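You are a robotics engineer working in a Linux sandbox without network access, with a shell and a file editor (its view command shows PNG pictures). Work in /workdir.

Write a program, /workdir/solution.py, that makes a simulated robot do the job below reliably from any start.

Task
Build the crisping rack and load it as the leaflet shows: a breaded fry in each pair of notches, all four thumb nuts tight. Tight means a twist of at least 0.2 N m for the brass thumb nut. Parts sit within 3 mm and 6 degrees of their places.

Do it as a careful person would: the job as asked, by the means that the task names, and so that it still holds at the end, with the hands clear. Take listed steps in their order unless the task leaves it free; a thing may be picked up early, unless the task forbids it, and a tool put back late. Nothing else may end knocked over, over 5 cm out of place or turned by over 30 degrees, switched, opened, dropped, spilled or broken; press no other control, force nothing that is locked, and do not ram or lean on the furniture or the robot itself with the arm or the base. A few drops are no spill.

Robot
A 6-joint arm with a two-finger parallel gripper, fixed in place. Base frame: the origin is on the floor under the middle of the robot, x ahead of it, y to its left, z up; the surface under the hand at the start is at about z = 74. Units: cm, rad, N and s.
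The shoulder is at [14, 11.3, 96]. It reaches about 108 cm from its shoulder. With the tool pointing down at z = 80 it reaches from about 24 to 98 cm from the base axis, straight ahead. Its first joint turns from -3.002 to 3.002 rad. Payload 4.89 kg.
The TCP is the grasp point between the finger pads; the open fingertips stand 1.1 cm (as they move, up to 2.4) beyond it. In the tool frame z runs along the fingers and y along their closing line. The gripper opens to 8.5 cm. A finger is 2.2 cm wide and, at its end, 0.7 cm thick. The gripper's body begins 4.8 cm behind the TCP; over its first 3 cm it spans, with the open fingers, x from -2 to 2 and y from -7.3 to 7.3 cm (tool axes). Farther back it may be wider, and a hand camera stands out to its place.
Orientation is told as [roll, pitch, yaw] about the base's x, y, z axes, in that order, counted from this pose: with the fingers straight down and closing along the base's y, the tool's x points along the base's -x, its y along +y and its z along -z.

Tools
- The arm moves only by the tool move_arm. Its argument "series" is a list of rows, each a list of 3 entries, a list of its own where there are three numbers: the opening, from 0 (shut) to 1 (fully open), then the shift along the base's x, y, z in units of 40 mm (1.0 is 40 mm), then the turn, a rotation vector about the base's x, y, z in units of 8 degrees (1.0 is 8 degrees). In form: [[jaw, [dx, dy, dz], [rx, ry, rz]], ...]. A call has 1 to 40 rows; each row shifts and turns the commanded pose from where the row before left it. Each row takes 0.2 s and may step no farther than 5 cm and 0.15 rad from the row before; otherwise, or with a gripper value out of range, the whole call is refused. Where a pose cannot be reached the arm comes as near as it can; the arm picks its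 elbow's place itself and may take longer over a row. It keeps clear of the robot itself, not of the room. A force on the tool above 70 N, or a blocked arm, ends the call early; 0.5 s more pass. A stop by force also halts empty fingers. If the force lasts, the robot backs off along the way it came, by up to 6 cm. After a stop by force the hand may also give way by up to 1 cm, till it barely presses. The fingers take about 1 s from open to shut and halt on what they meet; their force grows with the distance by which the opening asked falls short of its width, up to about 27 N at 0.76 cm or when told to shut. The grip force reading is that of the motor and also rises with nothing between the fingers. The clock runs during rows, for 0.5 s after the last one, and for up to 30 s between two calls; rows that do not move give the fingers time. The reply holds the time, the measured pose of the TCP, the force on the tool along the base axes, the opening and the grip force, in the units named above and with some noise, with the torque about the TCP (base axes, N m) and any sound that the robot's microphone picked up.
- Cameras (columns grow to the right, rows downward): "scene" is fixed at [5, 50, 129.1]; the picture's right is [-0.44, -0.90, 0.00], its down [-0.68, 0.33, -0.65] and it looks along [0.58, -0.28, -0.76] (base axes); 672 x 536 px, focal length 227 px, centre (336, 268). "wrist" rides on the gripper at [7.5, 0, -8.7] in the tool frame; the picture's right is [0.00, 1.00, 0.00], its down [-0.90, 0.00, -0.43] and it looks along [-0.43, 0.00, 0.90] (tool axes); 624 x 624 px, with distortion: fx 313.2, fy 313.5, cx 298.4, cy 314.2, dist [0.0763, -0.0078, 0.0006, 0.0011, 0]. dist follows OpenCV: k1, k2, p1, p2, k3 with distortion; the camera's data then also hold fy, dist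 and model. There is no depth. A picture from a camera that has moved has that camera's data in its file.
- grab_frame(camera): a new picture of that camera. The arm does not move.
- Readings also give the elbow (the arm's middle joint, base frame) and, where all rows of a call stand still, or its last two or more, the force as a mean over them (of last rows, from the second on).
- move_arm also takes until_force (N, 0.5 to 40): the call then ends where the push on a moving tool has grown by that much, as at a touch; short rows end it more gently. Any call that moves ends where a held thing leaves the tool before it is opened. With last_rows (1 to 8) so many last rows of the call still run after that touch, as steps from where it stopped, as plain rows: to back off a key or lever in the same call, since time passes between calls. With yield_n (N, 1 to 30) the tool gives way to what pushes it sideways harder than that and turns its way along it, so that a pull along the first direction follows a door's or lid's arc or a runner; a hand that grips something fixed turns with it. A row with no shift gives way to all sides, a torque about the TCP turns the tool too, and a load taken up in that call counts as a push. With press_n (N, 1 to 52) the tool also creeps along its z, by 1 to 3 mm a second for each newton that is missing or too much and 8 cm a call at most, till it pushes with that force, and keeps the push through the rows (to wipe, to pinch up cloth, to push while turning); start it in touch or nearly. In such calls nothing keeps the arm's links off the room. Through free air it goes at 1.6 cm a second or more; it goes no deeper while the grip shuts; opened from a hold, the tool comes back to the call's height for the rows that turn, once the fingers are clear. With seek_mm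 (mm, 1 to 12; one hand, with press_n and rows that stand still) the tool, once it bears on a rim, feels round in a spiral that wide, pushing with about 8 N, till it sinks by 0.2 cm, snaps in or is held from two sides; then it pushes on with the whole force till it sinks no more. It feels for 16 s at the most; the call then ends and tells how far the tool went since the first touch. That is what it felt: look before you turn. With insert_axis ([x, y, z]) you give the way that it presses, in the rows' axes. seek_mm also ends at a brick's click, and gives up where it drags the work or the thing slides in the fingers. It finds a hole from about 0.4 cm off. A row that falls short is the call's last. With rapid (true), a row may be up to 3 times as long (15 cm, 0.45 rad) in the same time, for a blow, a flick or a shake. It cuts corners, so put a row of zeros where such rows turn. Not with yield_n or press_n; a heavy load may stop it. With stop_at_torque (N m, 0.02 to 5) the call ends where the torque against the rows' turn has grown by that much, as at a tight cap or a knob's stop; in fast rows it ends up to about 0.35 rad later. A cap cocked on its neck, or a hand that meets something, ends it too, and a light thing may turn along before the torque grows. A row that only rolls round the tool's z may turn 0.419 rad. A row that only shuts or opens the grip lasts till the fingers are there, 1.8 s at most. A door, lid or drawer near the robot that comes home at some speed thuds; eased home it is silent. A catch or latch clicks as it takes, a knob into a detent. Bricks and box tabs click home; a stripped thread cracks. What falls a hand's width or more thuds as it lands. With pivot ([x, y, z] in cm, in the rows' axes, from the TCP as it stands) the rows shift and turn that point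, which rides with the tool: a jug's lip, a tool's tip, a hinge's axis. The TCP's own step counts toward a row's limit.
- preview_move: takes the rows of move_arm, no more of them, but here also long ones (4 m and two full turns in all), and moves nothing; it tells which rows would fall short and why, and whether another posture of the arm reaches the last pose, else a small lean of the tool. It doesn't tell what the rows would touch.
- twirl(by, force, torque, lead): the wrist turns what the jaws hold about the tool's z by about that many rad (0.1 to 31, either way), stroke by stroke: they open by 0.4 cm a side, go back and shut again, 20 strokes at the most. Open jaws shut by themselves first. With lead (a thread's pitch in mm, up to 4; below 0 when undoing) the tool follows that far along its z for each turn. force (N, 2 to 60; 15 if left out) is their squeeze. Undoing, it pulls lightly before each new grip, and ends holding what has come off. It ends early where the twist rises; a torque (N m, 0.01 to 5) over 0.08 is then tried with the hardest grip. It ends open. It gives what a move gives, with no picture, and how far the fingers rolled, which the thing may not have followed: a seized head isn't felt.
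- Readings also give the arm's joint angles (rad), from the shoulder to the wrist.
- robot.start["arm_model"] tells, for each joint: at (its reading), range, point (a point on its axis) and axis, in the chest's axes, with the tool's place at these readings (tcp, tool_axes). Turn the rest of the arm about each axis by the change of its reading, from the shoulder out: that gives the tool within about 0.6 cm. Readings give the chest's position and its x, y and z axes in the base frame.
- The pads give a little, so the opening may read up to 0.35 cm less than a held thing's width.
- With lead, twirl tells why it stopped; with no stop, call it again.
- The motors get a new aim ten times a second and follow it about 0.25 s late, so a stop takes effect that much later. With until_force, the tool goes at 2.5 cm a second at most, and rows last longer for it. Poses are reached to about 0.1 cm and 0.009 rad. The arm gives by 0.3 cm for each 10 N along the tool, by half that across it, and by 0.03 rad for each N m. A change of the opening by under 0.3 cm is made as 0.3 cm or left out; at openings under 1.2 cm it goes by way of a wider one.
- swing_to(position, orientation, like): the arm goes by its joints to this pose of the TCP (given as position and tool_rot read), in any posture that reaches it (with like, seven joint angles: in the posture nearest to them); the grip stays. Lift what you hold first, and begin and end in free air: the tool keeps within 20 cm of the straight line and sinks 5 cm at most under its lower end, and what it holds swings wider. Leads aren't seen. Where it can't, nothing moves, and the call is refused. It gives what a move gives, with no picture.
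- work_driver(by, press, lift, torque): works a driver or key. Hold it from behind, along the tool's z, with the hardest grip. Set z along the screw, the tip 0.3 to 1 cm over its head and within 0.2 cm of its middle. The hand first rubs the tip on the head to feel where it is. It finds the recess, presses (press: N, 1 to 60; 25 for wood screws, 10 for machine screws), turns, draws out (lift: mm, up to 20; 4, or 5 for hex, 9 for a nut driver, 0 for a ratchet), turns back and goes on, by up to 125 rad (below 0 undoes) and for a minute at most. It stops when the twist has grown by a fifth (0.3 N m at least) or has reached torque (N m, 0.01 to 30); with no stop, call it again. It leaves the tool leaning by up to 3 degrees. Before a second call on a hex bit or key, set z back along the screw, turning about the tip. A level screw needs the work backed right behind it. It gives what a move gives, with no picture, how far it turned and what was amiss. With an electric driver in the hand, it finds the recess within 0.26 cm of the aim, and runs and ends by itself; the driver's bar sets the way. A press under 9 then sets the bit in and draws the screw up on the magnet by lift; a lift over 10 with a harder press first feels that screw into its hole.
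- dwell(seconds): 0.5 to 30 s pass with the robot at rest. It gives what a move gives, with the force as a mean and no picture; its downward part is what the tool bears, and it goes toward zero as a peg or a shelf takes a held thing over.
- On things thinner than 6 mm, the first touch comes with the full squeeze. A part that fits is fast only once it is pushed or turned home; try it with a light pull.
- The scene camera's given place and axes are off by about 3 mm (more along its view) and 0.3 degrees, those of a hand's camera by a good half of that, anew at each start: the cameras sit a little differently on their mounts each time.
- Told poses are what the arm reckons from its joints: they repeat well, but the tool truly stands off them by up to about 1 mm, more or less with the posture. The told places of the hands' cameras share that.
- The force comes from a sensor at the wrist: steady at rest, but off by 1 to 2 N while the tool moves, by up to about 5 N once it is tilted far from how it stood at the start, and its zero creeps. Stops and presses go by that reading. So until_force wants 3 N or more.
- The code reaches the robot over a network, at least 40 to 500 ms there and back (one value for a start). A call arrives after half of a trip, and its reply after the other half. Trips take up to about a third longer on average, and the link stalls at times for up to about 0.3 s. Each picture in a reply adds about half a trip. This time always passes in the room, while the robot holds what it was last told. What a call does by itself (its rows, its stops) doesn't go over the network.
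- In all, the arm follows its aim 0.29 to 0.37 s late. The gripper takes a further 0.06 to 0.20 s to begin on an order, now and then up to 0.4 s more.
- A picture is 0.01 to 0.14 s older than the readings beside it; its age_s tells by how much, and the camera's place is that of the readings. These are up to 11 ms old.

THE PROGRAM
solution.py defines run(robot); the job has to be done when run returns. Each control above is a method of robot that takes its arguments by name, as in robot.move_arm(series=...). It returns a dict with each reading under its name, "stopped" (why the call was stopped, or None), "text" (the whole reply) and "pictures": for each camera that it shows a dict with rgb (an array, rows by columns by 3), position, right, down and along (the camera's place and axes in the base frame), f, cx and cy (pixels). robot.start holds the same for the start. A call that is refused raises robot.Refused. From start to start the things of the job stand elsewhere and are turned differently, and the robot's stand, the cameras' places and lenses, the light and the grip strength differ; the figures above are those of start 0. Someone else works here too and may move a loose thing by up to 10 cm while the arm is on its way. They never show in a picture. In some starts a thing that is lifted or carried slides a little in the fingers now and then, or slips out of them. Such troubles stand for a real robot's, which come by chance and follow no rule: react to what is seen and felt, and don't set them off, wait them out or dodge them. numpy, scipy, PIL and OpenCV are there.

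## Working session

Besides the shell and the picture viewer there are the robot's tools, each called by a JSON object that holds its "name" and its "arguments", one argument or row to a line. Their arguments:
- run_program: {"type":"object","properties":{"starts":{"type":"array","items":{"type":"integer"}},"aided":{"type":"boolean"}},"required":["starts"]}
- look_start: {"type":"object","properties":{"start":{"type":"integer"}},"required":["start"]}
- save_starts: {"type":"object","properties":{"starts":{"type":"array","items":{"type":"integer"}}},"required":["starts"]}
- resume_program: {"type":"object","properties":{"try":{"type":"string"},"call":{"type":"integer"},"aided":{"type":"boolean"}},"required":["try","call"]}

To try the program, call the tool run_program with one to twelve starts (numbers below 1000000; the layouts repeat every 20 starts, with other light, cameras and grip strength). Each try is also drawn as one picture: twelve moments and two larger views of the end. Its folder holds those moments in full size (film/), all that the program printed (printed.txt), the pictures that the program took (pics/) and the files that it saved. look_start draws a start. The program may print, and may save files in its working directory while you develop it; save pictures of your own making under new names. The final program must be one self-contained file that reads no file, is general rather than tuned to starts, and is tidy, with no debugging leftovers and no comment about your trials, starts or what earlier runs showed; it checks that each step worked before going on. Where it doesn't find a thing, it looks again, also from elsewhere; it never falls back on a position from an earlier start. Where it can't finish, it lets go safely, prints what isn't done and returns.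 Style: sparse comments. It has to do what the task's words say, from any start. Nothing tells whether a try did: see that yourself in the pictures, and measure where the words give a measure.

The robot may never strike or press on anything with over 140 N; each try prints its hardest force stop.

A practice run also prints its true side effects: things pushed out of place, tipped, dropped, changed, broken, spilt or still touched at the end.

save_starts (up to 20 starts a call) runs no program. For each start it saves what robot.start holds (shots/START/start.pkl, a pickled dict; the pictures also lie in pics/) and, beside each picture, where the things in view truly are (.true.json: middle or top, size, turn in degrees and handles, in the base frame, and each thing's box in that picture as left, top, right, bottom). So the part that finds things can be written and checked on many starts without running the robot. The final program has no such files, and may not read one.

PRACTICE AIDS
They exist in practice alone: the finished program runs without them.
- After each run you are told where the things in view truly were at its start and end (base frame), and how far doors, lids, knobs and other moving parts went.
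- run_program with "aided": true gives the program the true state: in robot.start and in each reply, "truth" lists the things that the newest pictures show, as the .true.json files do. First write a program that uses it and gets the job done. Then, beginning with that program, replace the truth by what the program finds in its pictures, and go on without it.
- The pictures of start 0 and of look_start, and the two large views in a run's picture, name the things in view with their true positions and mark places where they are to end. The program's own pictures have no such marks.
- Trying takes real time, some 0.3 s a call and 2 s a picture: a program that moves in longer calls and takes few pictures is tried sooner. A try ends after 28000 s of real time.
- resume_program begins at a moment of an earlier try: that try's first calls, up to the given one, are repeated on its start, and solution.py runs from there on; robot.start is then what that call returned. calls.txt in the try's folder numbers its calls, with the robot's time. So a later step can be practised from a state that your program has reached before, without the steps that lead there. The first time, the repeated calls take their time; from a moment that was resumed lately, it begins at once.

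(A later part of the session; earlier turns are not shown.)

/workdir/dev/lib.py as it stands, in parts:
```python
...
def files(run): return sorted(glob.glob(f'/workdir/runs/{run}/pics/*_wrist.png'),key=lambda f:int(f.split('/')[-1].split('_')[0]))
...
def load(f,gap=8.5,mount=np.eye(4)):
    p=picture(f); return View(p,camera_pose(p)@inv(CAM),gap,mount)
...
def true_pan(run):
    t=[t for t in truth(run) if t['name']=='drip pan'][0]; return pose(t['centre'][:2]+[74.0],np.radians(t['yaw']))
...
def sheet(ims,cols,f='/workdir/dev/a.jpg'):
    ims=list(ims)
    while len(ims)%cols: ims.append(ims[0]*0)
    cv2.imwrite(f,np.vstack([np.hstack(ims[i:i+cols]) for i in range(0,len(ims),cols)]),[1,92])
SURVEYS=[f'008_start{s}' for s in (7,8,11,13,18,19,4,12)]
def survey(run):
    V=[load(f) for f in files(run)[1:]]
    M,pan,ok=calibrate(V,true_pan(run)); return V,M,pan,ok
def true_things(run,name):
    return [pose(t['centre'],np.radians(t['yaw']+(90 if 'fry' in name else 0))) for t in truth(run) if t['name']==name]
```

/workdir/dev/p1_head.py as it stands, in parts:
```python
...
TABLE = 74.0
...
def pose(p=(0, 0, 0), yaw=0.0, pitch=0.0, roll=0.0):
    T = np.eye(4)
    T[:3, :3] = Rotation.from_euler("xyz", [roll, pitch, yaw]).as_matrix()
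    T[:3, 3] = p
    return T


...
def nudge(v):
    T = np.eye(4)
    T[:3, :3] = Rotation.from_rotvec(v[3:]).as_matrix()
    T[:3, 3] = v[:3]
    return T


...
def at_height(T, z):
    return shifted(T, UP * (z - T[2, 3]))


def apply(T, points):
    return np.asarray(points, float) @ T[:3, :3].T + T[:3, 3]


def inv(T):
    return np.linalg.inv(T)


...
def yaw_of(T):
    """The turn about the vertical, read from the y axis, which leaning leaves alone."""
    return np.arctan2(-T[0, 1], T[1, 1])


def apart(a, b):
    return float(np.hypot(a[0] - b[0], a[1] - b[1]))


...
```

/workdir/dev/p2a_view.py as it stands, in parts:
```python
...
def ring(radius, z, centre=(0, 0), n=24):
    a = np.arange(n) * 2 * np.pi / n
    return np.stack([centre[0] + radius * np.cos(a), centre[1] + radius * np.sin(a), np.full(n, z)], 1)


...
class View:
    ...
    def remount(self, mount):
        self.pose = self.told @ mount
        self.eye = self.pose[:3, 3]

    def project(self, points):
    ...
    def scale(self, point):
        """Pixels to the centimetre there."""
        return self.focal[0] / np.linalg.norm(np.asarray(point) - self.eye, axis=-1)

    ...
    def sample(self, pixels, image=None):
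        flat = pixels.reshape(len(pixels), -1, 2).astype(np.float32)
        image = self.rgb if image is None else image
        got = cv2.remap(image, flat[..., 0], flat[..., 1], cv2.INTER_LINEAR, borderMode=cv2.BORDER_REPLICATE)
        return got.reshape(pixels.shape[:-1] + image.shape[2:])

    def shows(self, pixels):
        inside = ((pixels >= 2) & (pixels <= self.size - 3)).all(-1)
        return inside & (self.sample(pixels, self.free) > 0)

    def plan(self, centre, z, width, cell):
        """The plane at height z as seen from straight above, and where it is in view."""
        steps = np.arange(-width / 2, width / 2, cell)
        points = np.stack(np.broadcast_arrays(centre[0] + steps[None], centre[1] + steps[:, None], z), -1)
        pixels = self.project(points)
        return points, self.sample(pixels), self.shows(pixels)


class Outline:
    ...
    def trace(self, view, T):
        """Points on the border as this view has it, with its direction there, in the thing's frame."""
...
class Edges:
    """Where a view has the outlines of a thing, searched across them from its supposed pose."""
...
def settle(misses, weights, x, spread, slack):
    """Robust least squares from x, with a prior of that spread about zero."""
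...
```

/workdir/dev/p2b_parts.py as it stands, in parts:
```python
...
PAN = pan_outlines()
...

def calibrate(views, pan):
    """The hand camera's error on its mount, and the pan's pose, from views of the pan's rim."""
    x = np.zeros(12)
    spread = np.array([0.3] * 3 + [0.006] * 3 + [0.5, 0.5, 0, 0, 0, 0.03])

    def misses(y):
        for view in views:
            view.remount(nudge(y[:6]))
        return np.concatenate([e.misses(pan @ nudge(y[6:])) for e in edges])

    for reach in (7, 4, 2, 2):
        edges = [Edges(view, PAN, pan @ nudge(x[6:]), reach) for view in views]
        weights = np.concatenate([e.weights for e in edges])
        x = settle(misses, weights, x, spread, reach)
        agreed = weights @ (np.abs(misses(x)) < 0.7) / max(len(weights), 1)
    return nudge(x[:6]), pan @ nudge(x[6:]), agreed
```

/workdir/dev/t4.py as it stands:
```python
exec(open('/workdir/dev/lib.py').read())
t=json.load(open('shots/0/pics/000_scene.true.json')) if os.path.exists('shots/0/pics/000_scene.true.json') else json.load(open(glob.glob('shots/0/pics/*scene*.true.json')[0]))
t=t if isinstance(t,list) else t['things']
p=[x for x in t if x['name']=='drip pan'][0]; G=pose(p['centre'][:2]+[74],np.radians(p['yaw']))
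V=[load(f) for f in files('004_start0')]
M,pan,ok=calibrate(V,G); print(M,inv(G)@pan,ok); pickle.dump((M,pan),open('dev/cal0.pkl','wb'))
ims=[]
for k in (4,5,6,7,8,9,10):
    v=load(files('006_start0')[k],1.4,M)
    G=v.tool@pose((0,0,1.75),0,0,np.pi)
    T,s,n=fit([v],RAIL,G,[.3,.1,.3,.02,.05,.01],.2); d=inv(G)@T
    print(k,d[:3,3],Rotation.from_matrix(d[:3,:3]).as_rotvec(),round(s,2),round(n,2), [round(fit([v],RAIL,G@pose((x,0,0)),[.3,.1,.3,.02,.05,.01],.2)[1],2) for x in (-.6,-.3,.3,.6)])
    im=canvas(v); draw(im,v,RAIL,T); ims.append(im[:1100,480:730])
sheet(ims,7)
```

View /workdir/dev/a.jpg

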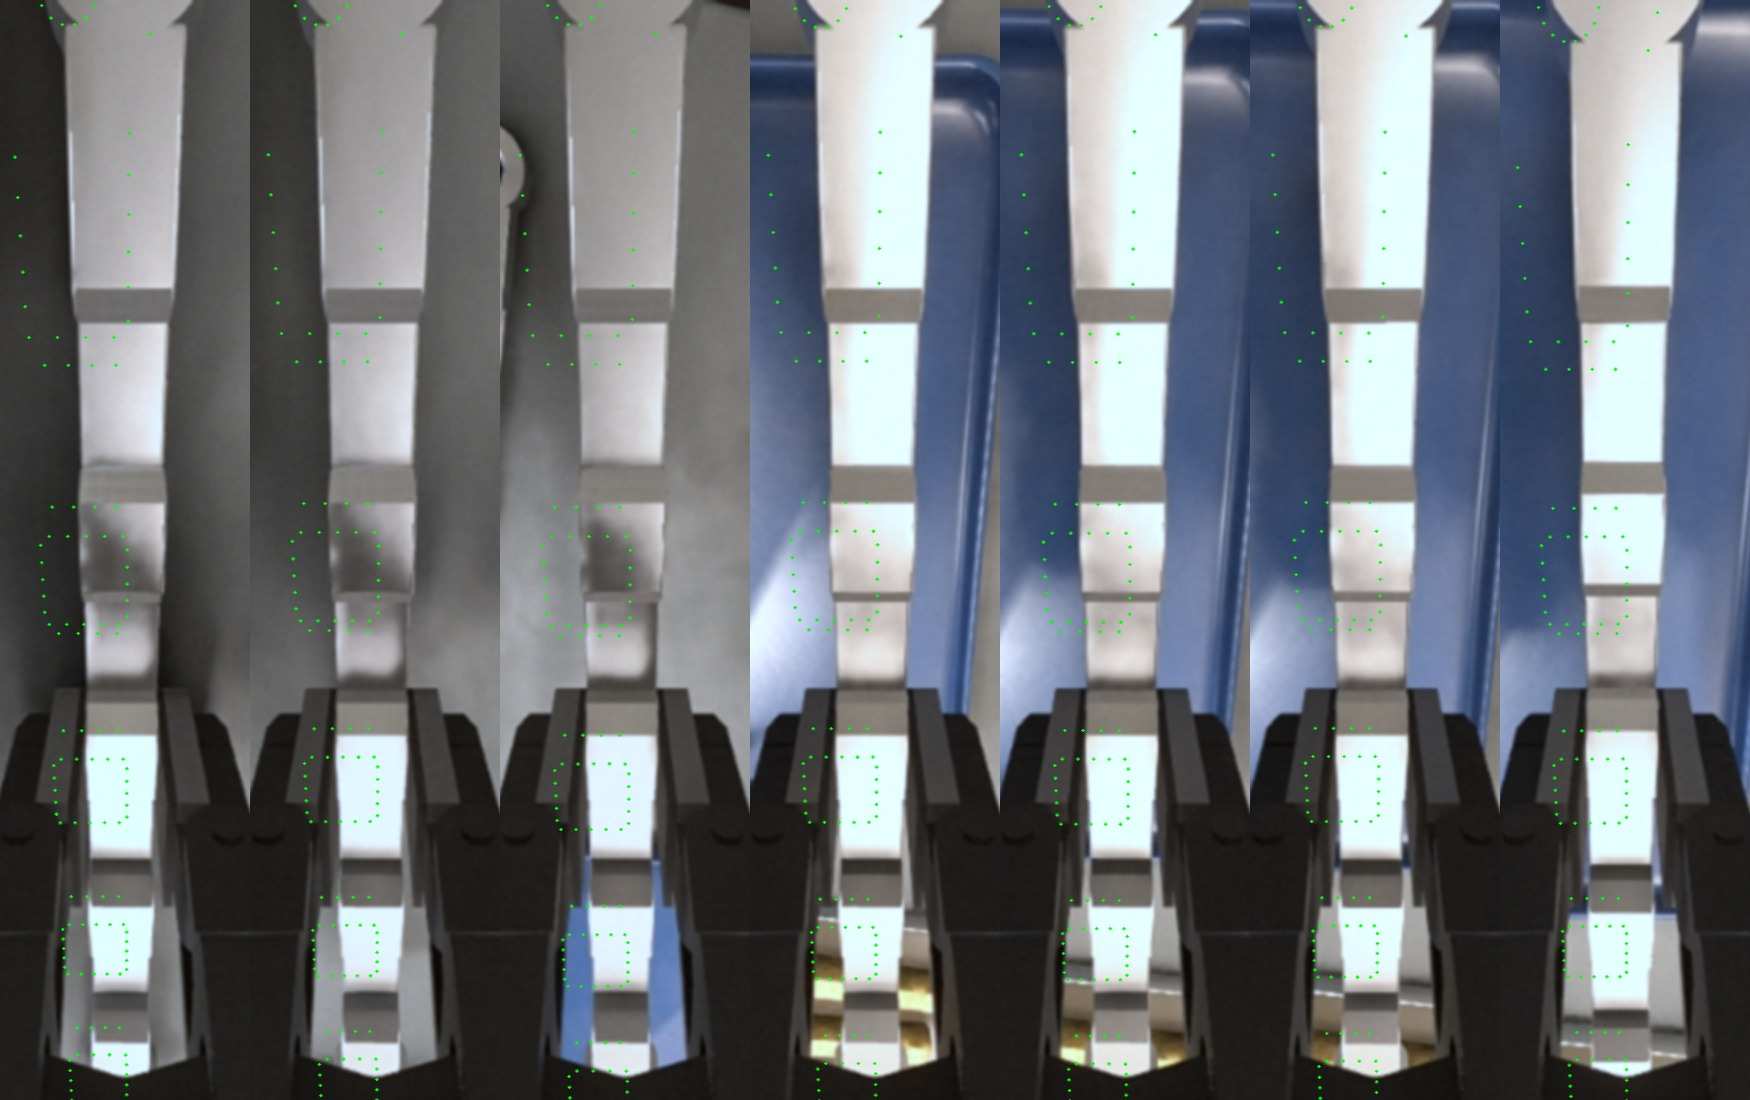

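```bash
cd /workdir; python3 - <<'E'
s=open('dev/p2b_parts.py').read()
a=s.index("def calibrate")
s=s[:a]+'''def calibrate(views, pan):
    """The hand camera's error on its mount, and the pan's pose, from views of the pan's rim."""
    mount_error, arm_error = [0.15, 0.15, 0.25] + [0.003] * 3, [0.03] * 3 + [0.0006] * 3
    spread = np.array(mount_error + [0.5, 0.5, 0, 0, 0, 0.03] + arm_error * len(views))
    x = np.zeros(len(spread))

    def misses(y):
        for view, own in zip(views, y[12:].reshape(-1, 6)):
            view.remount(nudge(y[:6] + own))
        return np.concatenate([e.misses(pan @ nudge(y[6:12])) for e in edges])

    for reach in (7, 4, 2, 2):
        edges = [Edges(view, PAN, pan @ nudge(x[6:12]), reach) for view in views]
        weights = np.concatenate([e.weights for e in edges])
        x = settle(misses, weights, x, spread, reach)
        agreed = weights @ (np.abs(misses(x)) < 0.7) / max(len(weights), 1)
    return nudge(x[:6]), pan @ nudge(x[6:12]), agreed
'''
open('dev/p2b_parts.py','w').write(s)
E
python3 - <<'E'
exec(open('/workdir/dev/lib.py').read())
for run in SURVEYS:
    t=time.time(); V,M,pan,ok=survey(run)
    own=np.array([(inv(v.told@M)@v.pose)[:3,3] for v in V])
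    print(run,M[:3,3],np.degrees(Rotation.from_matrix(M[:3,:3]).as_rotvec()),(inv(true_pan(run))@pan)[:2,3],round(ok,2),np.abs(own).max(0),round(time.time()-t,1))
E
python3 dev/t4.py | tail -16
```

```text
008_start7 [ 0.09  -0.04  -0.373] [ 0.019 -0.141  0.022] [0.082 0.039] 0.94 [0.021 0.029 0.012] 0.4
008_start8 [-0.027  0.044 -0.076] [-0.027 -0.072  0.006] [ 0.063 -0.037] 0.9 [0.044 0.018 0.016] 0.4
008_start11 [-0.076 -0.053 -0.202] [-0.287 -0.055 -0.097] [0.099 0.039] 0.96 [0.008 0.015 0.027] 0.4
008_start13 [-0.112  0.04  -0.417] [-0.166 -0.067  0.259] [ 0.016 -0.191] 0.92 [0.033 0.018 0.016] 0.4
008_start18 [ 0.047  0.126 -0.159] [0.167 0.02  0.034] [-0.035 -0.008] 0.93 [0.025 0.015 0.02 ] 0.4
008_start19 [-0.02  -0.06   0.052] [-0.064  0.083  0.046] [0.056 0.013] 0.95 [0.038 0.039 0.023] 0.4
008_start4 [0.03  0.028 0.25 ] [ 0.104  0.164 -0.167] [-0.034 -0.078] 0.95 [0.031 0.034 0.028] 0.4
008_start12 [-0.17  -0.101  0.046] [ 0.081  0.013 -0.039] [-0.001  0.04 ] 0.95 [0.034 0.033 0.022] 0.4
[[ 1.     0.001 -0.001  0.418]
 [-0.001  1.     0.004 -0.325]
 [ 0.001 -0.004  1.    -0.36 ]
 [ 0.     0.     0.     1.   ]] [[ 1.     0.003  0.    -0.422]
 [-0.003  1.     0.    -0.25 ]
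 [ 0.     0.     1.     0.   ]
 [ 0.     0.     0.     1.   ]] 0.8353164582884988
4 [-0.069  0.034 -0.074] [-0.003  0.033 -0.   ] 0.29 0.49 [np.float64(0.24), np.float64(0.29), np.float64(0.42), np.float64(0.28)]
5 [-0.02   0.042 -0.203] [-0.002 -0.024 -0.   ] 0.24 0.46 [np.float64(0.25), np.float64(0.24), np.float64(0.41), np.float64(0.29)]
6 [-0.013  0.048 -0.184] [-0.003 -0.031  0.002] 0.27 0.45 [np.float64(0.24), np.float64(0.25), np.float64(0.47), np.float64(0.29)]
7 [-0.098  0.004 -0.161] [-0.     0.037 -0.001] 0.21 0.49 [np.float64(0.21), np.float64(0.25), np.float64(0.42), np.float64(0.23)]
8 [-0.069  0.016 -0.256] [-0.001  0.037 -0.008] 0.21 0.49 [np.float64(0.19), np.float64(0.29), np.float64(0.41), np.float64(0.23)]
9 [-0.059  0.02  -0.069] [-0.001  0.023 -0.004] 0.22 0.49 [np.float64(0.18), np.float64(0.2), np.float64(0.37), np.float64(0.34)]
10 [-0.038  0.017 -0.131] [ 0.001 -0.001 -0.006] 0.23 0.48 [np.float64(0.14), np.float64(0.2), np.float64(0.39), np.float64(0.32)]
```

View /workdir/dev/a.jpg

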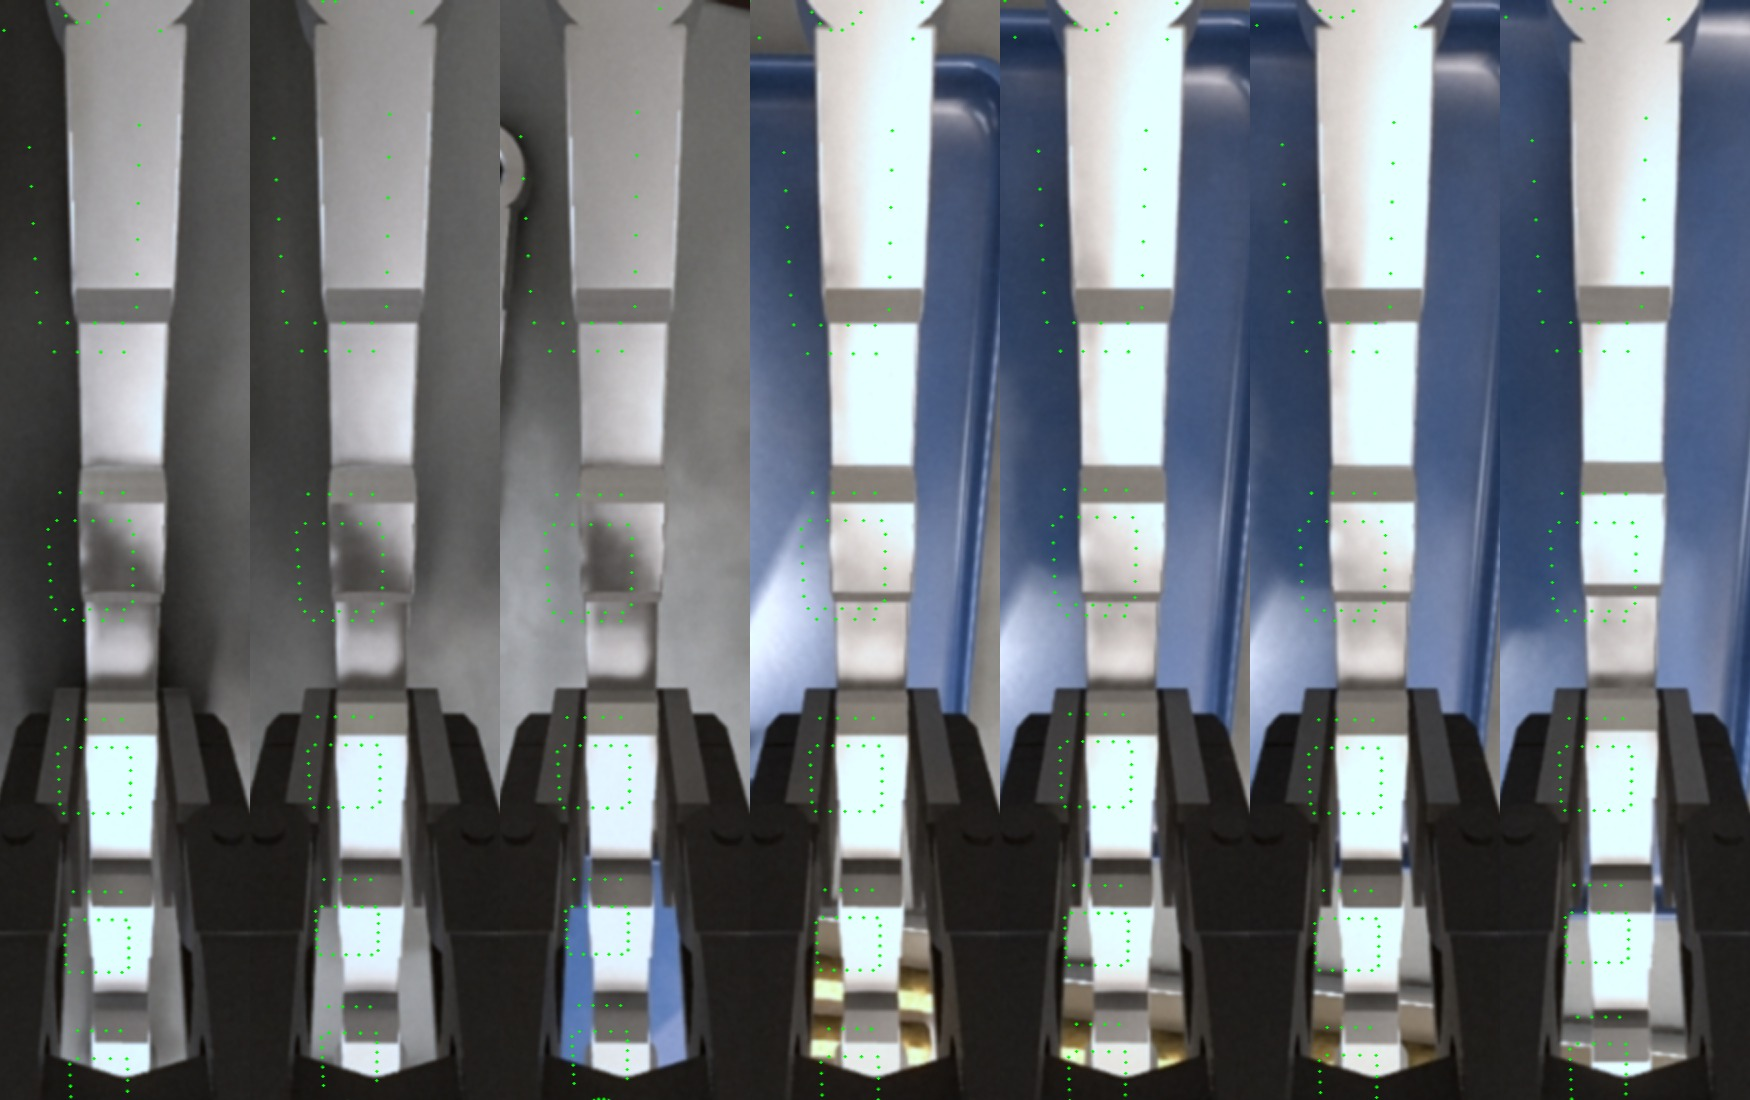

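```bash
cd /workdir; cat > dev/t5.py <<'E'
exec(open('/workdir/dev/lib.py').read())
t=json.load(open(glob.glob('shots/0/pics/*scene*.true.json')[0]))
t=t if isinstance(t,list) else t['things']
p=[x for x in t if x['name']=='drip pan'][0]; G=pose(p['centre'][:2]+[74],np.radians(p['yaw']))
for run in ('004_start0','007_start0'):
  for k,f in enumerate(files(run)[:20]):
    v=load(f,8.5 if run[2]=='4' else 2); T,s,n=fit([v],PAN,G,[.5,.5,.3,0,0,.02],1.)
    if n>.15: print(k,round(yaw_of(v.tool),2),v.tool[:3,3],(inv(G)@T)[:3,3],round(np.degrees(yaw_of(inv(G)@T)),2),round(s,2),round(n,2))
E
python3 dev/t5.py
```

```text
5 0.87 [ 54.507  25.396 109.978] [-0.221  0.019 -0.244] -0.18 0.96 1.0
6 0.87 [54.539 25.414 99.956] [-0.127  0.081 -0.242] -0.19 0.96 1.0
7 0.87 [54.446 25.389 91.937] [-0.146  0.104 -0.208] -0.2 0.95 0.98
8 0.88 [45.696 32.804 88.909] [-0.115  0.126 -0.307] -0.23 0.97 0.65
9 0.87 [47.628 35.075 88.985] [-0.11   0.137 -0.259] -0.18 0.96 0.68
10 0.96 [26.509 41.998 94.968] [-0.026  0.092 -0.273] -0.18 0.96 0.38
14 0.96 [19.15  35.061 85.192] [ 0.031 -0.003 -0.031] 0.18 0.95 0.27
15 0.87 [43.831 13.804 91.195] [-0.037 -0.429 -0.073] 0.11 0.92 0.25
16 0.87 [43.837 13.89  81.2  ] [-0.004 -0.087 -0.028] -2.42 0.28 0.17
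17 0.87 [79.86   0.833 98.199] [ 0.198  0.019 -0.201] -0.01 0.8 0.44
1 0.75 [67.638  0.882 91.037] [ 0.23  -0.305  0.157] -0.26 0.85 0.44
2 0.87 [49.496 29.518 79.652] [-0.124  0.143 -0.181] -0.19 0.86 0.38
3 0.68 [71.162 -3.19  91.005] [ 0.256 -0.057 -0.094] 0.18 0.67 0.37
4 0.88 [52.817 26.693 79.518] [-0.145  0.131 -0.189] -0.18 0.85 0.38
5 0.73 [74.444 -7.104 91.126] [ 0.347 -0.042 -0.021] -0.21 0.47 0.28
6 0.87 [56.147 23.866 79.67 ] [-0.115  0.136 -0.193] -0.16 0.87 0.38
8 0.86 [59.522 21.169 79.716] [-0.097  0.142 -0.193] -0.15 0.84 0.38
9 0.87 [54.513 25.268 99.999] [-0.117  0.086 -0.234] -0.23 0.97 1.0
10 0.87 [65.66  20.607 89.593] [-0.15   0.088 -0.189] -0.2 0.95 0.71
11 0.87 [65.592 20.57  81.786] [-0.11   0.094 -0.173] -0.11 0.88 0.48
12 0.87 [61.065 15.267 89.713] [-0.172  0.05  -0.089] -0.24 0.83 0.68
13 0.87 [61.048 15.17  89.009] [-0.147  0.016 -0.153] -0.31 0.85 0.58
14 0.87 [47.975 35.542 89.577] [-0.134  0.143 -0.234] -0.18 0.92 0.68
15 0.87 [47.981 35.509 81.743] [-0.117  0.109 -0.228] -0.19 0.86 0.45
16 0.87 [43.338 29.985 89.631] [-0.129  0.083 -0.225] -0.15 0.89 0.61
17 0.87 [43.394 30.003 81.797] [-0.148  0.149 -0.11 ] 0.62 0.71 0.3
18 0.87 [54.488 25.279 99.994] [-0.156  0.095 -0.201] -0.2 0.88 1.0
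19 0.88 [ 54.481  25.435 100.033] [-0.166  0.113 -0.243] -0.22 0.87 1.0
```

```bash
cd /workdir; sed -i 's/^M,pan,ok=calibrate(V,G).*/M=nudge(np.array([-.11,0,-.22,0,0,0.]))/' dev/t4.py; sed -i 's/round(fit(\[v\],RAIL,G@pose((x,0,0)),\[.3,.1,.3,.02,.05,.01\],.2)\[1\],2)/float(round(fit([v],RAIL,G@pose((x,0,0)),[.3,.1,.3,.02,.05,.01],.2)[1],2))/' dev/t4.py; python3 dev/t4.py
```

```text
4 [ 0.028  0.031 -0.005] [-0.002  0.     0.   ] 0.76 0.47 [0.42, 0.51, 0.6, 0.52]
5 [ 0.019  0.032 -0.014] [-0.001  0.001  0.   ] 0.72 0.48 [0.41, 0.51, 0.54, 0.5]
6 [ 0.037  0.031 -0.021] [-0.002  0.006  0.   ] 0.73 0.47 [0.38, 0.5, 0.53, 0.49]
7 [ 0.014  0.028 -0.036] [-0.001  0.006  0.   ] 0.76 0.48 [0.43, 0.47, 0.49, 0.54]
8 [ 0.015  0.032 -0.038] [-0.002  0.008 -0.   ] 0.71 0.47 [0.43, 0.46, 0.48, 0.55]
9 [ 0.026  0.03  -0.019] [-0.003  0.01  -0.   ] 0.71 0.48 [0.44, 0.47, 0.54, 0.52]
10 [ 0.052  0.027 -0.001] [-0.001  0.063 -0.001] 0.78 0.47 [0.32, 0.43, 0.64, 0.6]
```

View /workdir/dev/a.jpg

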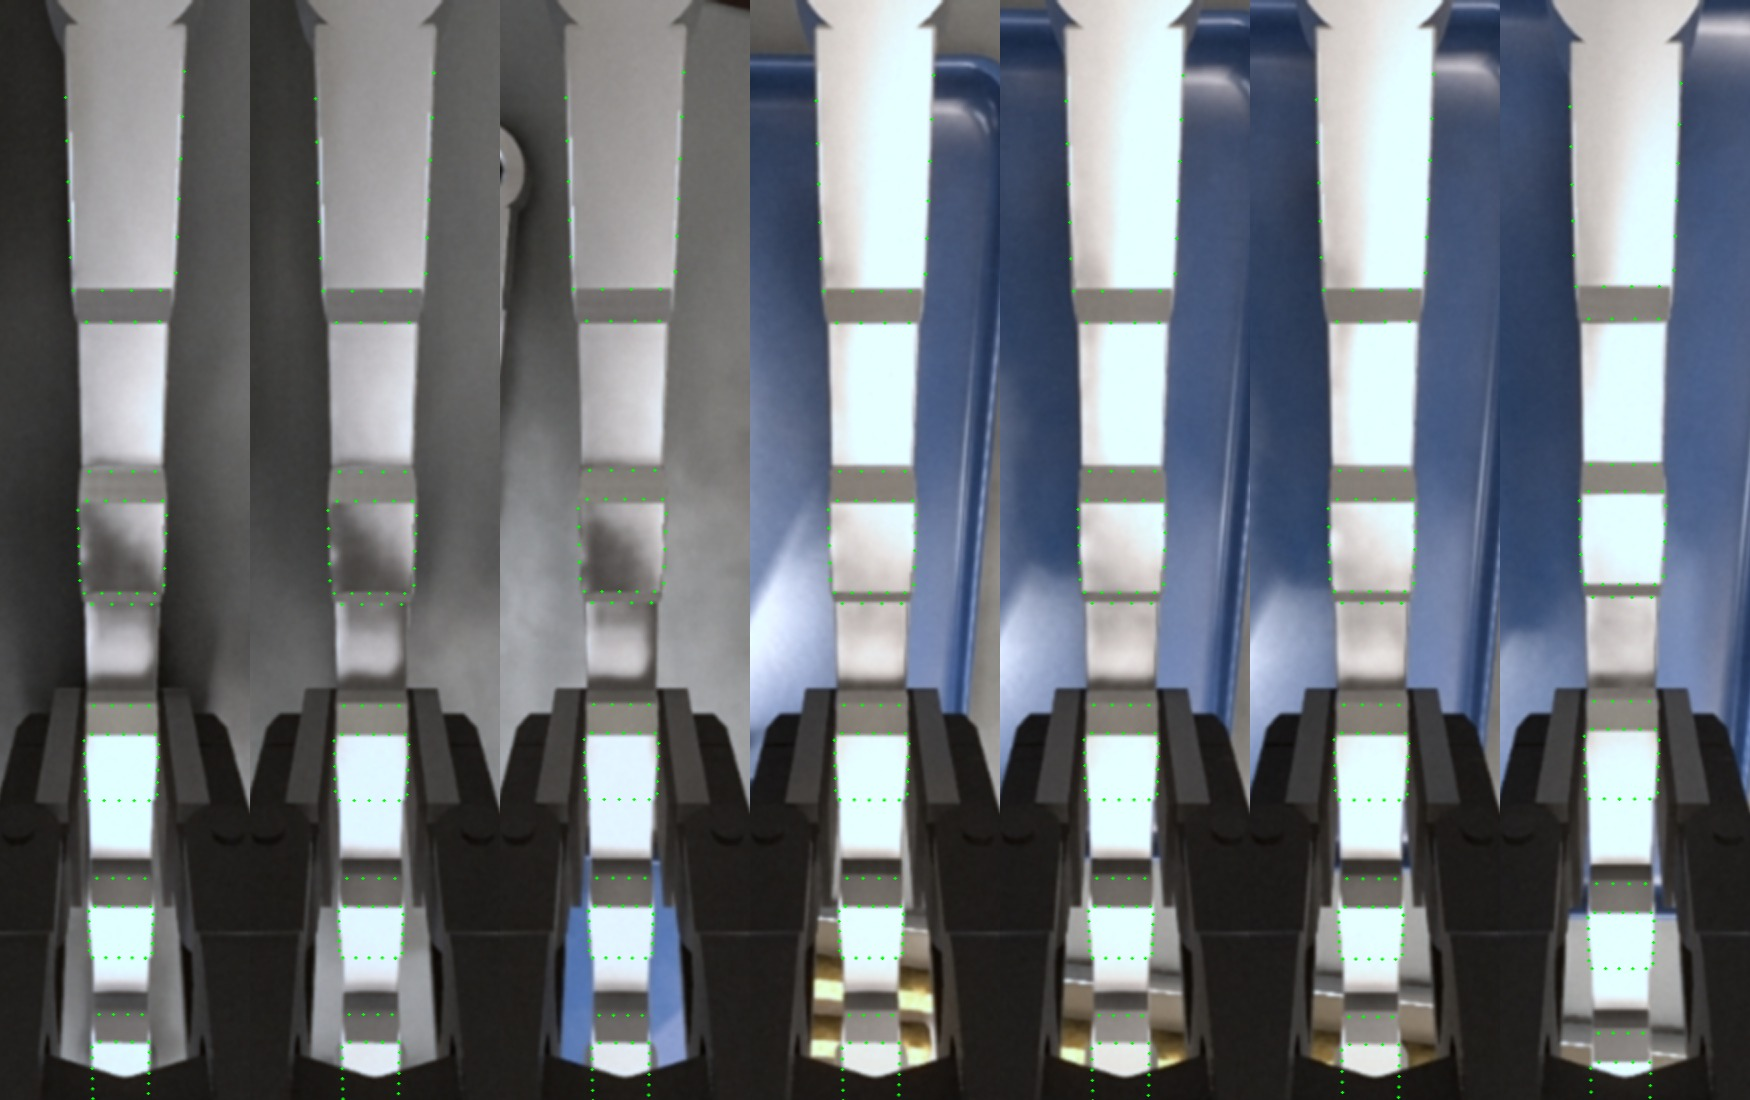

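```bash
cd /workdir; cat > dev/p2c_find.py <<'E'


def tint(rgb, cue):
    return rgb @ cue / (2 * rgb @ LIGHT + 30)


def blobs(mask, points, least, most):
    """The places that each connected patch of a plan covers, for areas in this range (cm2)."""
    cell = apart(points[0, 0], points[0, 1])
    count, labels, stats, _ = cv2.connectedComponentsWithStats(mask.astype(np.uint8))
    for k in range(1, count):
        x, y, w, h, area = stats[k]
        if least <= area * cell ** 2 <= most:
            yield points[y:y + h, x:x + w][labels[y:y + h, x:x + w] == k]


def oblong(points):
    """Middle, direction of the long side, length and width."""
    middle, (a, b), angle = cv2.minAreaRect(points[:, :2].astype(np.float32))
    return np.array(middle), np.radians(angle + 90 * (b > a)), max(a, b), min(a, b)


def ground(view, z, cell, width=None):
    width = width or min(3.0 * (view.eye[2] - z), 110.0)
    centre = view.hit([view.centre - (0, 30)], z)[0]
    return view.plan(centre, z, width, cell)


def find_pan(view, width=None):
    points, rgb, shown = ground(view, TABLE + 1.5, 0.25, width)
    mask = cv2.morphologyEx((shown & (tint(rgb, BLUE) > 0.1)).astype(np.uint8), cv2.MORPH_CLOSE, np.ones((3, 3)))
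    found = []
    for patch in blobs(mask, points, 60, 700):
        middle, yaw, length, breadth = oblong(patch)
        if 24 < length < 42 and 13 < breadth < 28:
            for du, dv in itertools.product((0, -0.5, 0.5), repeat=2):
                guess = pose([*middle, TABLE], yaw) @ pose((du * (length - 29), dv * (breadth - 17), 0))
                T, support, seen = fit([view], PAN, guess, [2, 2, 0, 0, 0, 0.2], 1.5)
                found.append((support * seen, T))
    support, T = max(found, key=lambda f: f[0], default=(0, None))
    return T if support > 0.45 else None


def holes(view, z):
    """Dark spots with a lighter ring round them."""
    points, rgb, shown = ground(view, z, 0.1)
    light = cv2.GaussianBlur((rgb @ LIGHT).astype(np.float32), (0, 0), 1.0) + 10
    hoop = np.zeros((15, 15), np.uint8)
    cv2.circle(hoop, (7, 7), 7, 1)
    depth = cv2.erode(light, hoop) / light * cv2.erode(shown.astype(np.uint8), hoop)
    peaks = (depth > 1.2) & (depth == cv2.dilate(depth, np.ones((11, 11))))
    return points[peaks][np.argsort(-depth[peaks])[:40]]


def colour_at(view, T, points, cue):
    rgb = view.sample(view.project(apply(T, points)))
    return float(np.median(tint(rgb, cue))), float(np.median(rgb @ LIGHT))


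def find_rails(view, floor):
    for a, b in itertools.combinations(holes(view, floor + 1.7), 2):
        if abs(apart(a, b) - 23) < 0.7:
            d = b - a
            guess = at_height(pose((a + b) / 2, np.arctan2(d[1], d[0])), floor + 0.9)
            T, support, seen = fit([view], RAIL, guess, FLAT, 0.25)
            if support > 0.5 and seen > 0.6:
                yield T, support


def find_nuts(view, floor):
    for p in holes(view, floor + 1.4):
        T, support, seen = fit([view], NUT, at_height(pose(p), floor + 0.7), FLAT * [1, 1, 0, 0, 0, 0], 0.25)
        yellow, light = colour_at(view, T, ring(1.2, 0.7), YELLOW)
        if support > 0.55 and seen > 0.7 and (yellow > 0.08 or light > 200):
            yield T, support


def find_spacers(view, floor):
    points, rgb, shown = ground(view, floor + 2.0, 0.15)
    for patch in blobs(shown & (tint(rgb, RED) > 0.12) & (tint(rgb, RED) > 1.3 * tint(rgb, YELLOW)), points, 1.0, 18):
        middle = oblong(patch)[0]
        T, support, seen = fit([view], SPACER, pose([*middle, floor + 2.0]), FLAT * [1, 1, 0, 0, 0, 0], 0.5)
        if support > 0.6 and seen > 0.7:
            yield T, support


def find_fries(view, floor):
    points, rgb, shown = ground(view, floor + 1.2, 0.15)
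    mask = cv2.morphologyEx((shown & (tint(rgb, YELLOW) > 0.06)).astype(np.uint8), cv2.MORPH_OPEN, np.ones((5, 5)))
    for patch in blobs(mask, points, 10, 55):
        middle, yaw, length, breadth = oblong(patch)
        if 9 < length < 14.5 and breadth < 4.5:
            T, support, seen = fit([view], FRY, pose([*middle, floor + 0.9], yaw), FLAT, 0.5)
            if support > 0.5 and seen > 0.7:
                yield T, support
E
cat > dev/t6.py <<'E'
exec(open('/workdir/dev/lib.py').read())
for run in SURVEYS:
    V,M,pan,ok=survey(run); t=time.time()
    P=[find_pan(v) for v in V]; print(run,'pan',[None if p is None else round(apart(p[:3,3],pan[:3,3]),2) for p in P])
    for name,f,fl in (('notched rail',find_rails,74),('rack spacer',find_spacers,74),('nut',find_nuts,74),('breaded fry',find_fries,74.4)):
        cl=[]
        for k,v in enumerate(V):
            for T,s in f(v,fl):
                for c in cl:
                    if apart(c[0][0],T[:3,3])<1: c.append((T[:3,3],s,k)); break
                else: cl.append([(T[:3,3],s,k)])
        tr=true_things(run,name)
        print('  ',name[-6:],len(cl),' '.join(f"[n{len(c)} s{np.mean([x[1] for x in c]):.2f} d{np.ptp([x[0] for x in c],axis=0).max():.2f}"+(f" e{min(apart(c[0][0],g[:3,3]) for g in tr):.2f}]" if tr else ']') for c in cl))
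    print('   t',round(time.time()-t,1))
E
python3 dev/t6.py
```

```text
008_start7 pan [0.0, 0.0, 0.0, 0.0, None, 0.06, 0.01, None, 0.0]
   d rail 4 [n3 s0.89 d0.03 e0.02] [n3 s0.92 d0.04 e0.07] [n2 s0.92 d0.03 e0.12] [n1 s0.93 d0.00 e0.11]
   spacer 4 [n8 s0.75 d0.14 e0.20] [n5 s0.74 d0.14 e0.11] [n3 s0.76 d0.14 e0.16] [n3 s0.72 d0.18 e0.20]
   nut 5 [n5 s0.70 d0.20] [n7 s0.71 d0.32] [n8 s0.68 d0.25] [n6 s0.63 d0.22] [n1 s0.55 d0.00]
   ed fry 8 [n3 s0.60 d0.32 e5.31] [n3 s0.72 d0.18 e0.20] [n2 s0.55 d0.12 e0.11] [n2 s0.56 d0.09 e0.18] [n1 s0.56 d0.00 e0.07] [n2 s0.58 d0.33 e0.09] [n1 s0.61 d0.00 e0.02] [n1 s0.99 d0.00 e0.15]
   t 4.1
008_start8 pan [0.0, 0.0, 0.0, 0.0, None, 0.35, None, None, 0.0]
   d rail 4 [n3 s0.91 d0.06 e0.05] [n3 s0.90 d0.12 e0.18] [n1 s0.96 d0.00 e0.07] [n1 s0.86 d0.00 e0.10]
   spacer 4 [n6 s0.83 d0.18 e0.05] [n3 s0.86 d0.05 e0.05] [n3 s0.85 d0.11 e0.01] [n2 s0.91 d0.09 e0.11]
   nut 4 [n4 s0.71 d0.30] [n4 s0.64 d0.19] [n4 s0.67 d0.28] [n2 s0.60 d0.25]
   ed fry 10 [n1 s0.51 d0.00 e1.07] [n4 s0.63 d0.30 e0.16] [n3 s0.55 d0.21 e5.32] [n3 s0.54 d0.25 e0.13] [n3 s0.53 d0.21 e0.15] [n3 s0.56 d0.31 e0.22] [n3 s0.62 d0.39 e0.31] [n1 s0.55 d0.00 e39.78] [n2 s0.54 d0.13 e0.19] [n2 s0.54 d0.10 e0.18]
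   t 3.5
008_start11 pan [0.0, 0.0, 0.0, 0.0, 0.0, 0.01, 0.0, None, 0.0]
   d rail 4 [n3 s0.83 d0.04 e0.12] [n3 s0.85 d0.07 e0.12] [n1 s0.87 d0.00 e0.06] [n1 s0.80 d0.00 e0.11]
   spacer 4 [n6 s0.68 d0.17 e0.13] [n2 s0.72 d0.13 e0.13] [n2 s0.66 d0.09 e0.17] [n2 s0.71 d0.08 e0.18]
   nut 4 [n3 s0.67 d0.24] [n2 s0.59 d0.23] [n1 s0.79 d0.00] [n1 s0.65 d0.00]
   ed fry 8 [n4 s0.59 d0.41 e0.07] [n4 s0.61 d0.32 e0.11] [n2 s0.53 d0.07 e5.18] [n5 s0.56 d0.22 e0.04] [n2 s0.53 d0.07 e0.09] [n1 s0.53 d0.00 e0.09] [n3 s0.53 d0.11 e0.07] [n2 s0.53 d0.09 e0.16]
   t 3.6
008_start13 pan [0.0, 0.0, 0.0, 0.0, None, 0.03, 0.01, None, 0.0]
   d rail 5 [n1 s0.56 d0.00 e34.77] [n2 s0.88 d0.12 e0.14] [n2 s0.91 d0.06 e0.09] [n2 s0.89 d0.08 e0.11] [n2 s0.95 d0.07 e0.20]
   spacer 4 [n8 s0.69 d0.21 e0.05] [n5 s0.71 d0.18 e0.03] [n2 s0.84 d0.20 e0.30] [n3 s0.76 d0.08 e33.44]
   nut 4 [n6 s0.70 d0.33] [n2 s0.58 d0.20] [n5 s0.63 d0.17] [n1 s0.65 d0.00]
   ed fry 8 [n4 s0.62 d0.40 e0.17] [n4 s0.69 d0.38 e0.32] [n3 s0.56 d0.16 e0.24] [n4 s0.71 d0.29 e0.27] [n2 s0.57 d0.16 e0.21] [n3 s0.57 d0.16 e0.14] [n3 s0.68 d0.09 e0.20] [n2 s0.56 d0.04 e0.16]
   t 3.8
008_start18 pan [0.0, 0.0, 0.0, 0.0, 0.01, 0.1, 0.01, None, 0.0]
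   d rail 4 [n4 s0.86 d0.08 e0.11] [n3 s0.85 d0.05 e0.10] [n2 s0.85 d0.08 e0.16] [n1 s0.88 d0.00 e0.03]
   spacer 4 [n8 s0.74 d0.19 e0.13] [n4 s0.78 d0.22 e0.08] [n4 s0.79 d0.21 e0.16] [n2 s0.80 d0.09 e0.10]
   nut 4 [n2 s0.71 d0.25] [n4 s0.68 d0.27] [n3 s0.63 d0.22] [n1 s0.63 d0.00]
   ed fry 8 [n3 s0.57 d0.18 e0.10] [n4 s0.66 d0.25 e0.14] [n3 s0.56 d0.21 e5.12] [n3 s0.56 d0.17 e0.09] [n3 s0.55 d0.14 e0.10] [n2 s0.56 d0.12 e0.08] [n1 s0.57 d0.00 e0.07] [n2 s0.55 d0.10 e0.15]
   t 3.5
008_start19 pan [0.0, 0.0, 0.0, 0.0, 0.0, 0.03, 0.0, None, 0.0]
   d rail 4 [n3 s0.89 d0.05 e0.13] [n2 s0.91 d0.03 e0.00] [n2 s0.88 d0.03 e0.02] [n2 s0.92 d0.02 e0.06]
   spacer 4 [n6 s0.70 d0.17 e0.05] [n3 s0.72 d0.09 e0.12] [n3 s0.89 d0.13 e0.15] [n1 s0.70 d0.00 e0.11]
   nut 4 [n6 s0.63 d0.36] [n4 s0.61 d0.25] [n5 s0.66 d0.20] [n3 s0.65 d0.27]
   ed fry 9 [n3 s0.53 d0.16 e5.27] [n3 s0.53 d0.15 e0.09] [n3 s0.57 d0.24 e0.19] [n3 s0.59 d0.23 e0.10] [n3 s0.56 d0.17 e0.10] [n2 s0.52 d0.66 e0.79] [n1 s0.58 d0.00 e33.81] [n2 s0.53 d0.08 e0.07] [n2 s0.52 d0.09 e0.15]
   t 3.6
008_start4 pan [0.0, 0.0, 0.0, 0.0, 0.0, 0.03, 0.01, None, 0.0]
   d rail 4 [n2 s0.91 d0.03 e0.09] [n1 s0.91 d0.00 e0.08] [n2 s0.91 d0.02 e0.05] [n1 s0.90 d0.00 e0.03]
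   spacer 4 [n6 s0.83 d0.19 e0.11] [n5 s0.71 d0.14 e0.18] [n1 s0.73 d0.00 e0.05] [n1 s0.73 d0.00 e0.14]
   nut 5 [n5 s0.64 d0.24] [n6 s0.64 d0.22] [n7 s0.67 d0.23] [n2 s0.73 d0.21] [n1 s0.59 d0.00]
   ed fry 8 [n3 s0.59 d0.22 e0.16] [n3 s0.56 d0.15 e0.03] [n3 s0.57 d0.15 e0.08] [n1 s0.52 d0.00 e0.06] [n1 s0.53 d0.00 e0.08] [n2 s0.54 d0.02 e0.11] [n2 s0.56 d0.02 e0.12] [n1 s0.57 d0.00 e5.11]
   t 3.8
008_start12 pan [0.0, 0.0, 0.0, 0.0, 0.0, 0.03, 0.0, None, 0.0]
   d rail 4 [n5 s0.89 d0.06 e0.05] [n3 s0.86 d0.05 e0.02] [n1 s0.83 d0.00 e0.04] [n2 s0.88 d0.01 e0.06]
   spacer 4 [n6 s0.74 d0.15 e0.14] [n5 s0.66 d0.14 e0.21] [n3 s0.76 d0.13 e0.17] [n2 s0.80 d0.06 e0.23]
   nut 4 [n6 s0.69 d0.28] [n5 s0.66 d0.31] [n5 s0.64 d0.19] [n1 s0.79 d0.00]
   ed fry 8 [n3 s0.61 d0.15 e0.10] [n3 s0.55 d0.14 e5.14] [n3 s0.66 d0.29 e0.08] [n3 s0.55 d0.14 e0.08] [n3 s0.55 d0.10 e0.10] [n3 s0.54 d0.82 e0.07] [n1 s0.56 d0.00 e0.11] [n2 s0.55 d0.08 e0.08]
   t 3.7
```

```bash
cd /workdir; cat > dev/t7.py <<'E'
exec(open('/workdir/dev/lib.py').read())
def crop(v,O,T,half,size=230):
    c=v.project(T[:3,3]); h=int(half*v.scale(T[:3,3])*1.15); k=size/(2*h)
    A=np.array([[k,0,size/2-k*c[0]],[0,k,size/2-k*c[1]]])
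    im=cv2.warpAffine(v.rgb.clip(0,255).astype(np.uint8)[:,:,::-1],A,(size,size),flags=cv2.INTER_CUBIC)
    for o in O:
        P=o.trace(v,T)[0]
        if len(P):
            for p in v.project(apply(T,P))@A[:,:2].T+A[:,2]: cv2.circle(im,tuple(int(x) for x in p.round()),1,(0,255,0),-1)
    return im
ims=[]
for run in ('008_start7','008_start11'):
    V,M,pan,ok=survey(run)
    for f,O,half,fl in ((find_nuts,NUT,2,74),(find_spacers,SPACER,2.4,74),(find_fries,FRY,6,74.4)):
        T=next(T for v in V for T,s in f(v,fl))
        T=fit(V,O,T,[.3,.3,0,0,0,.05*(O is FRY)],.2)[0]
        row=[crop(v,O,T,half) for v in V if v.shows(v.project(T[None,:3,3]))[0]][:8]
        ims+=row+[row[0]*0]*(8-len(row))
sheet(ims,8)
E
python3 dev/t7.py
```

```text
(no output)
```

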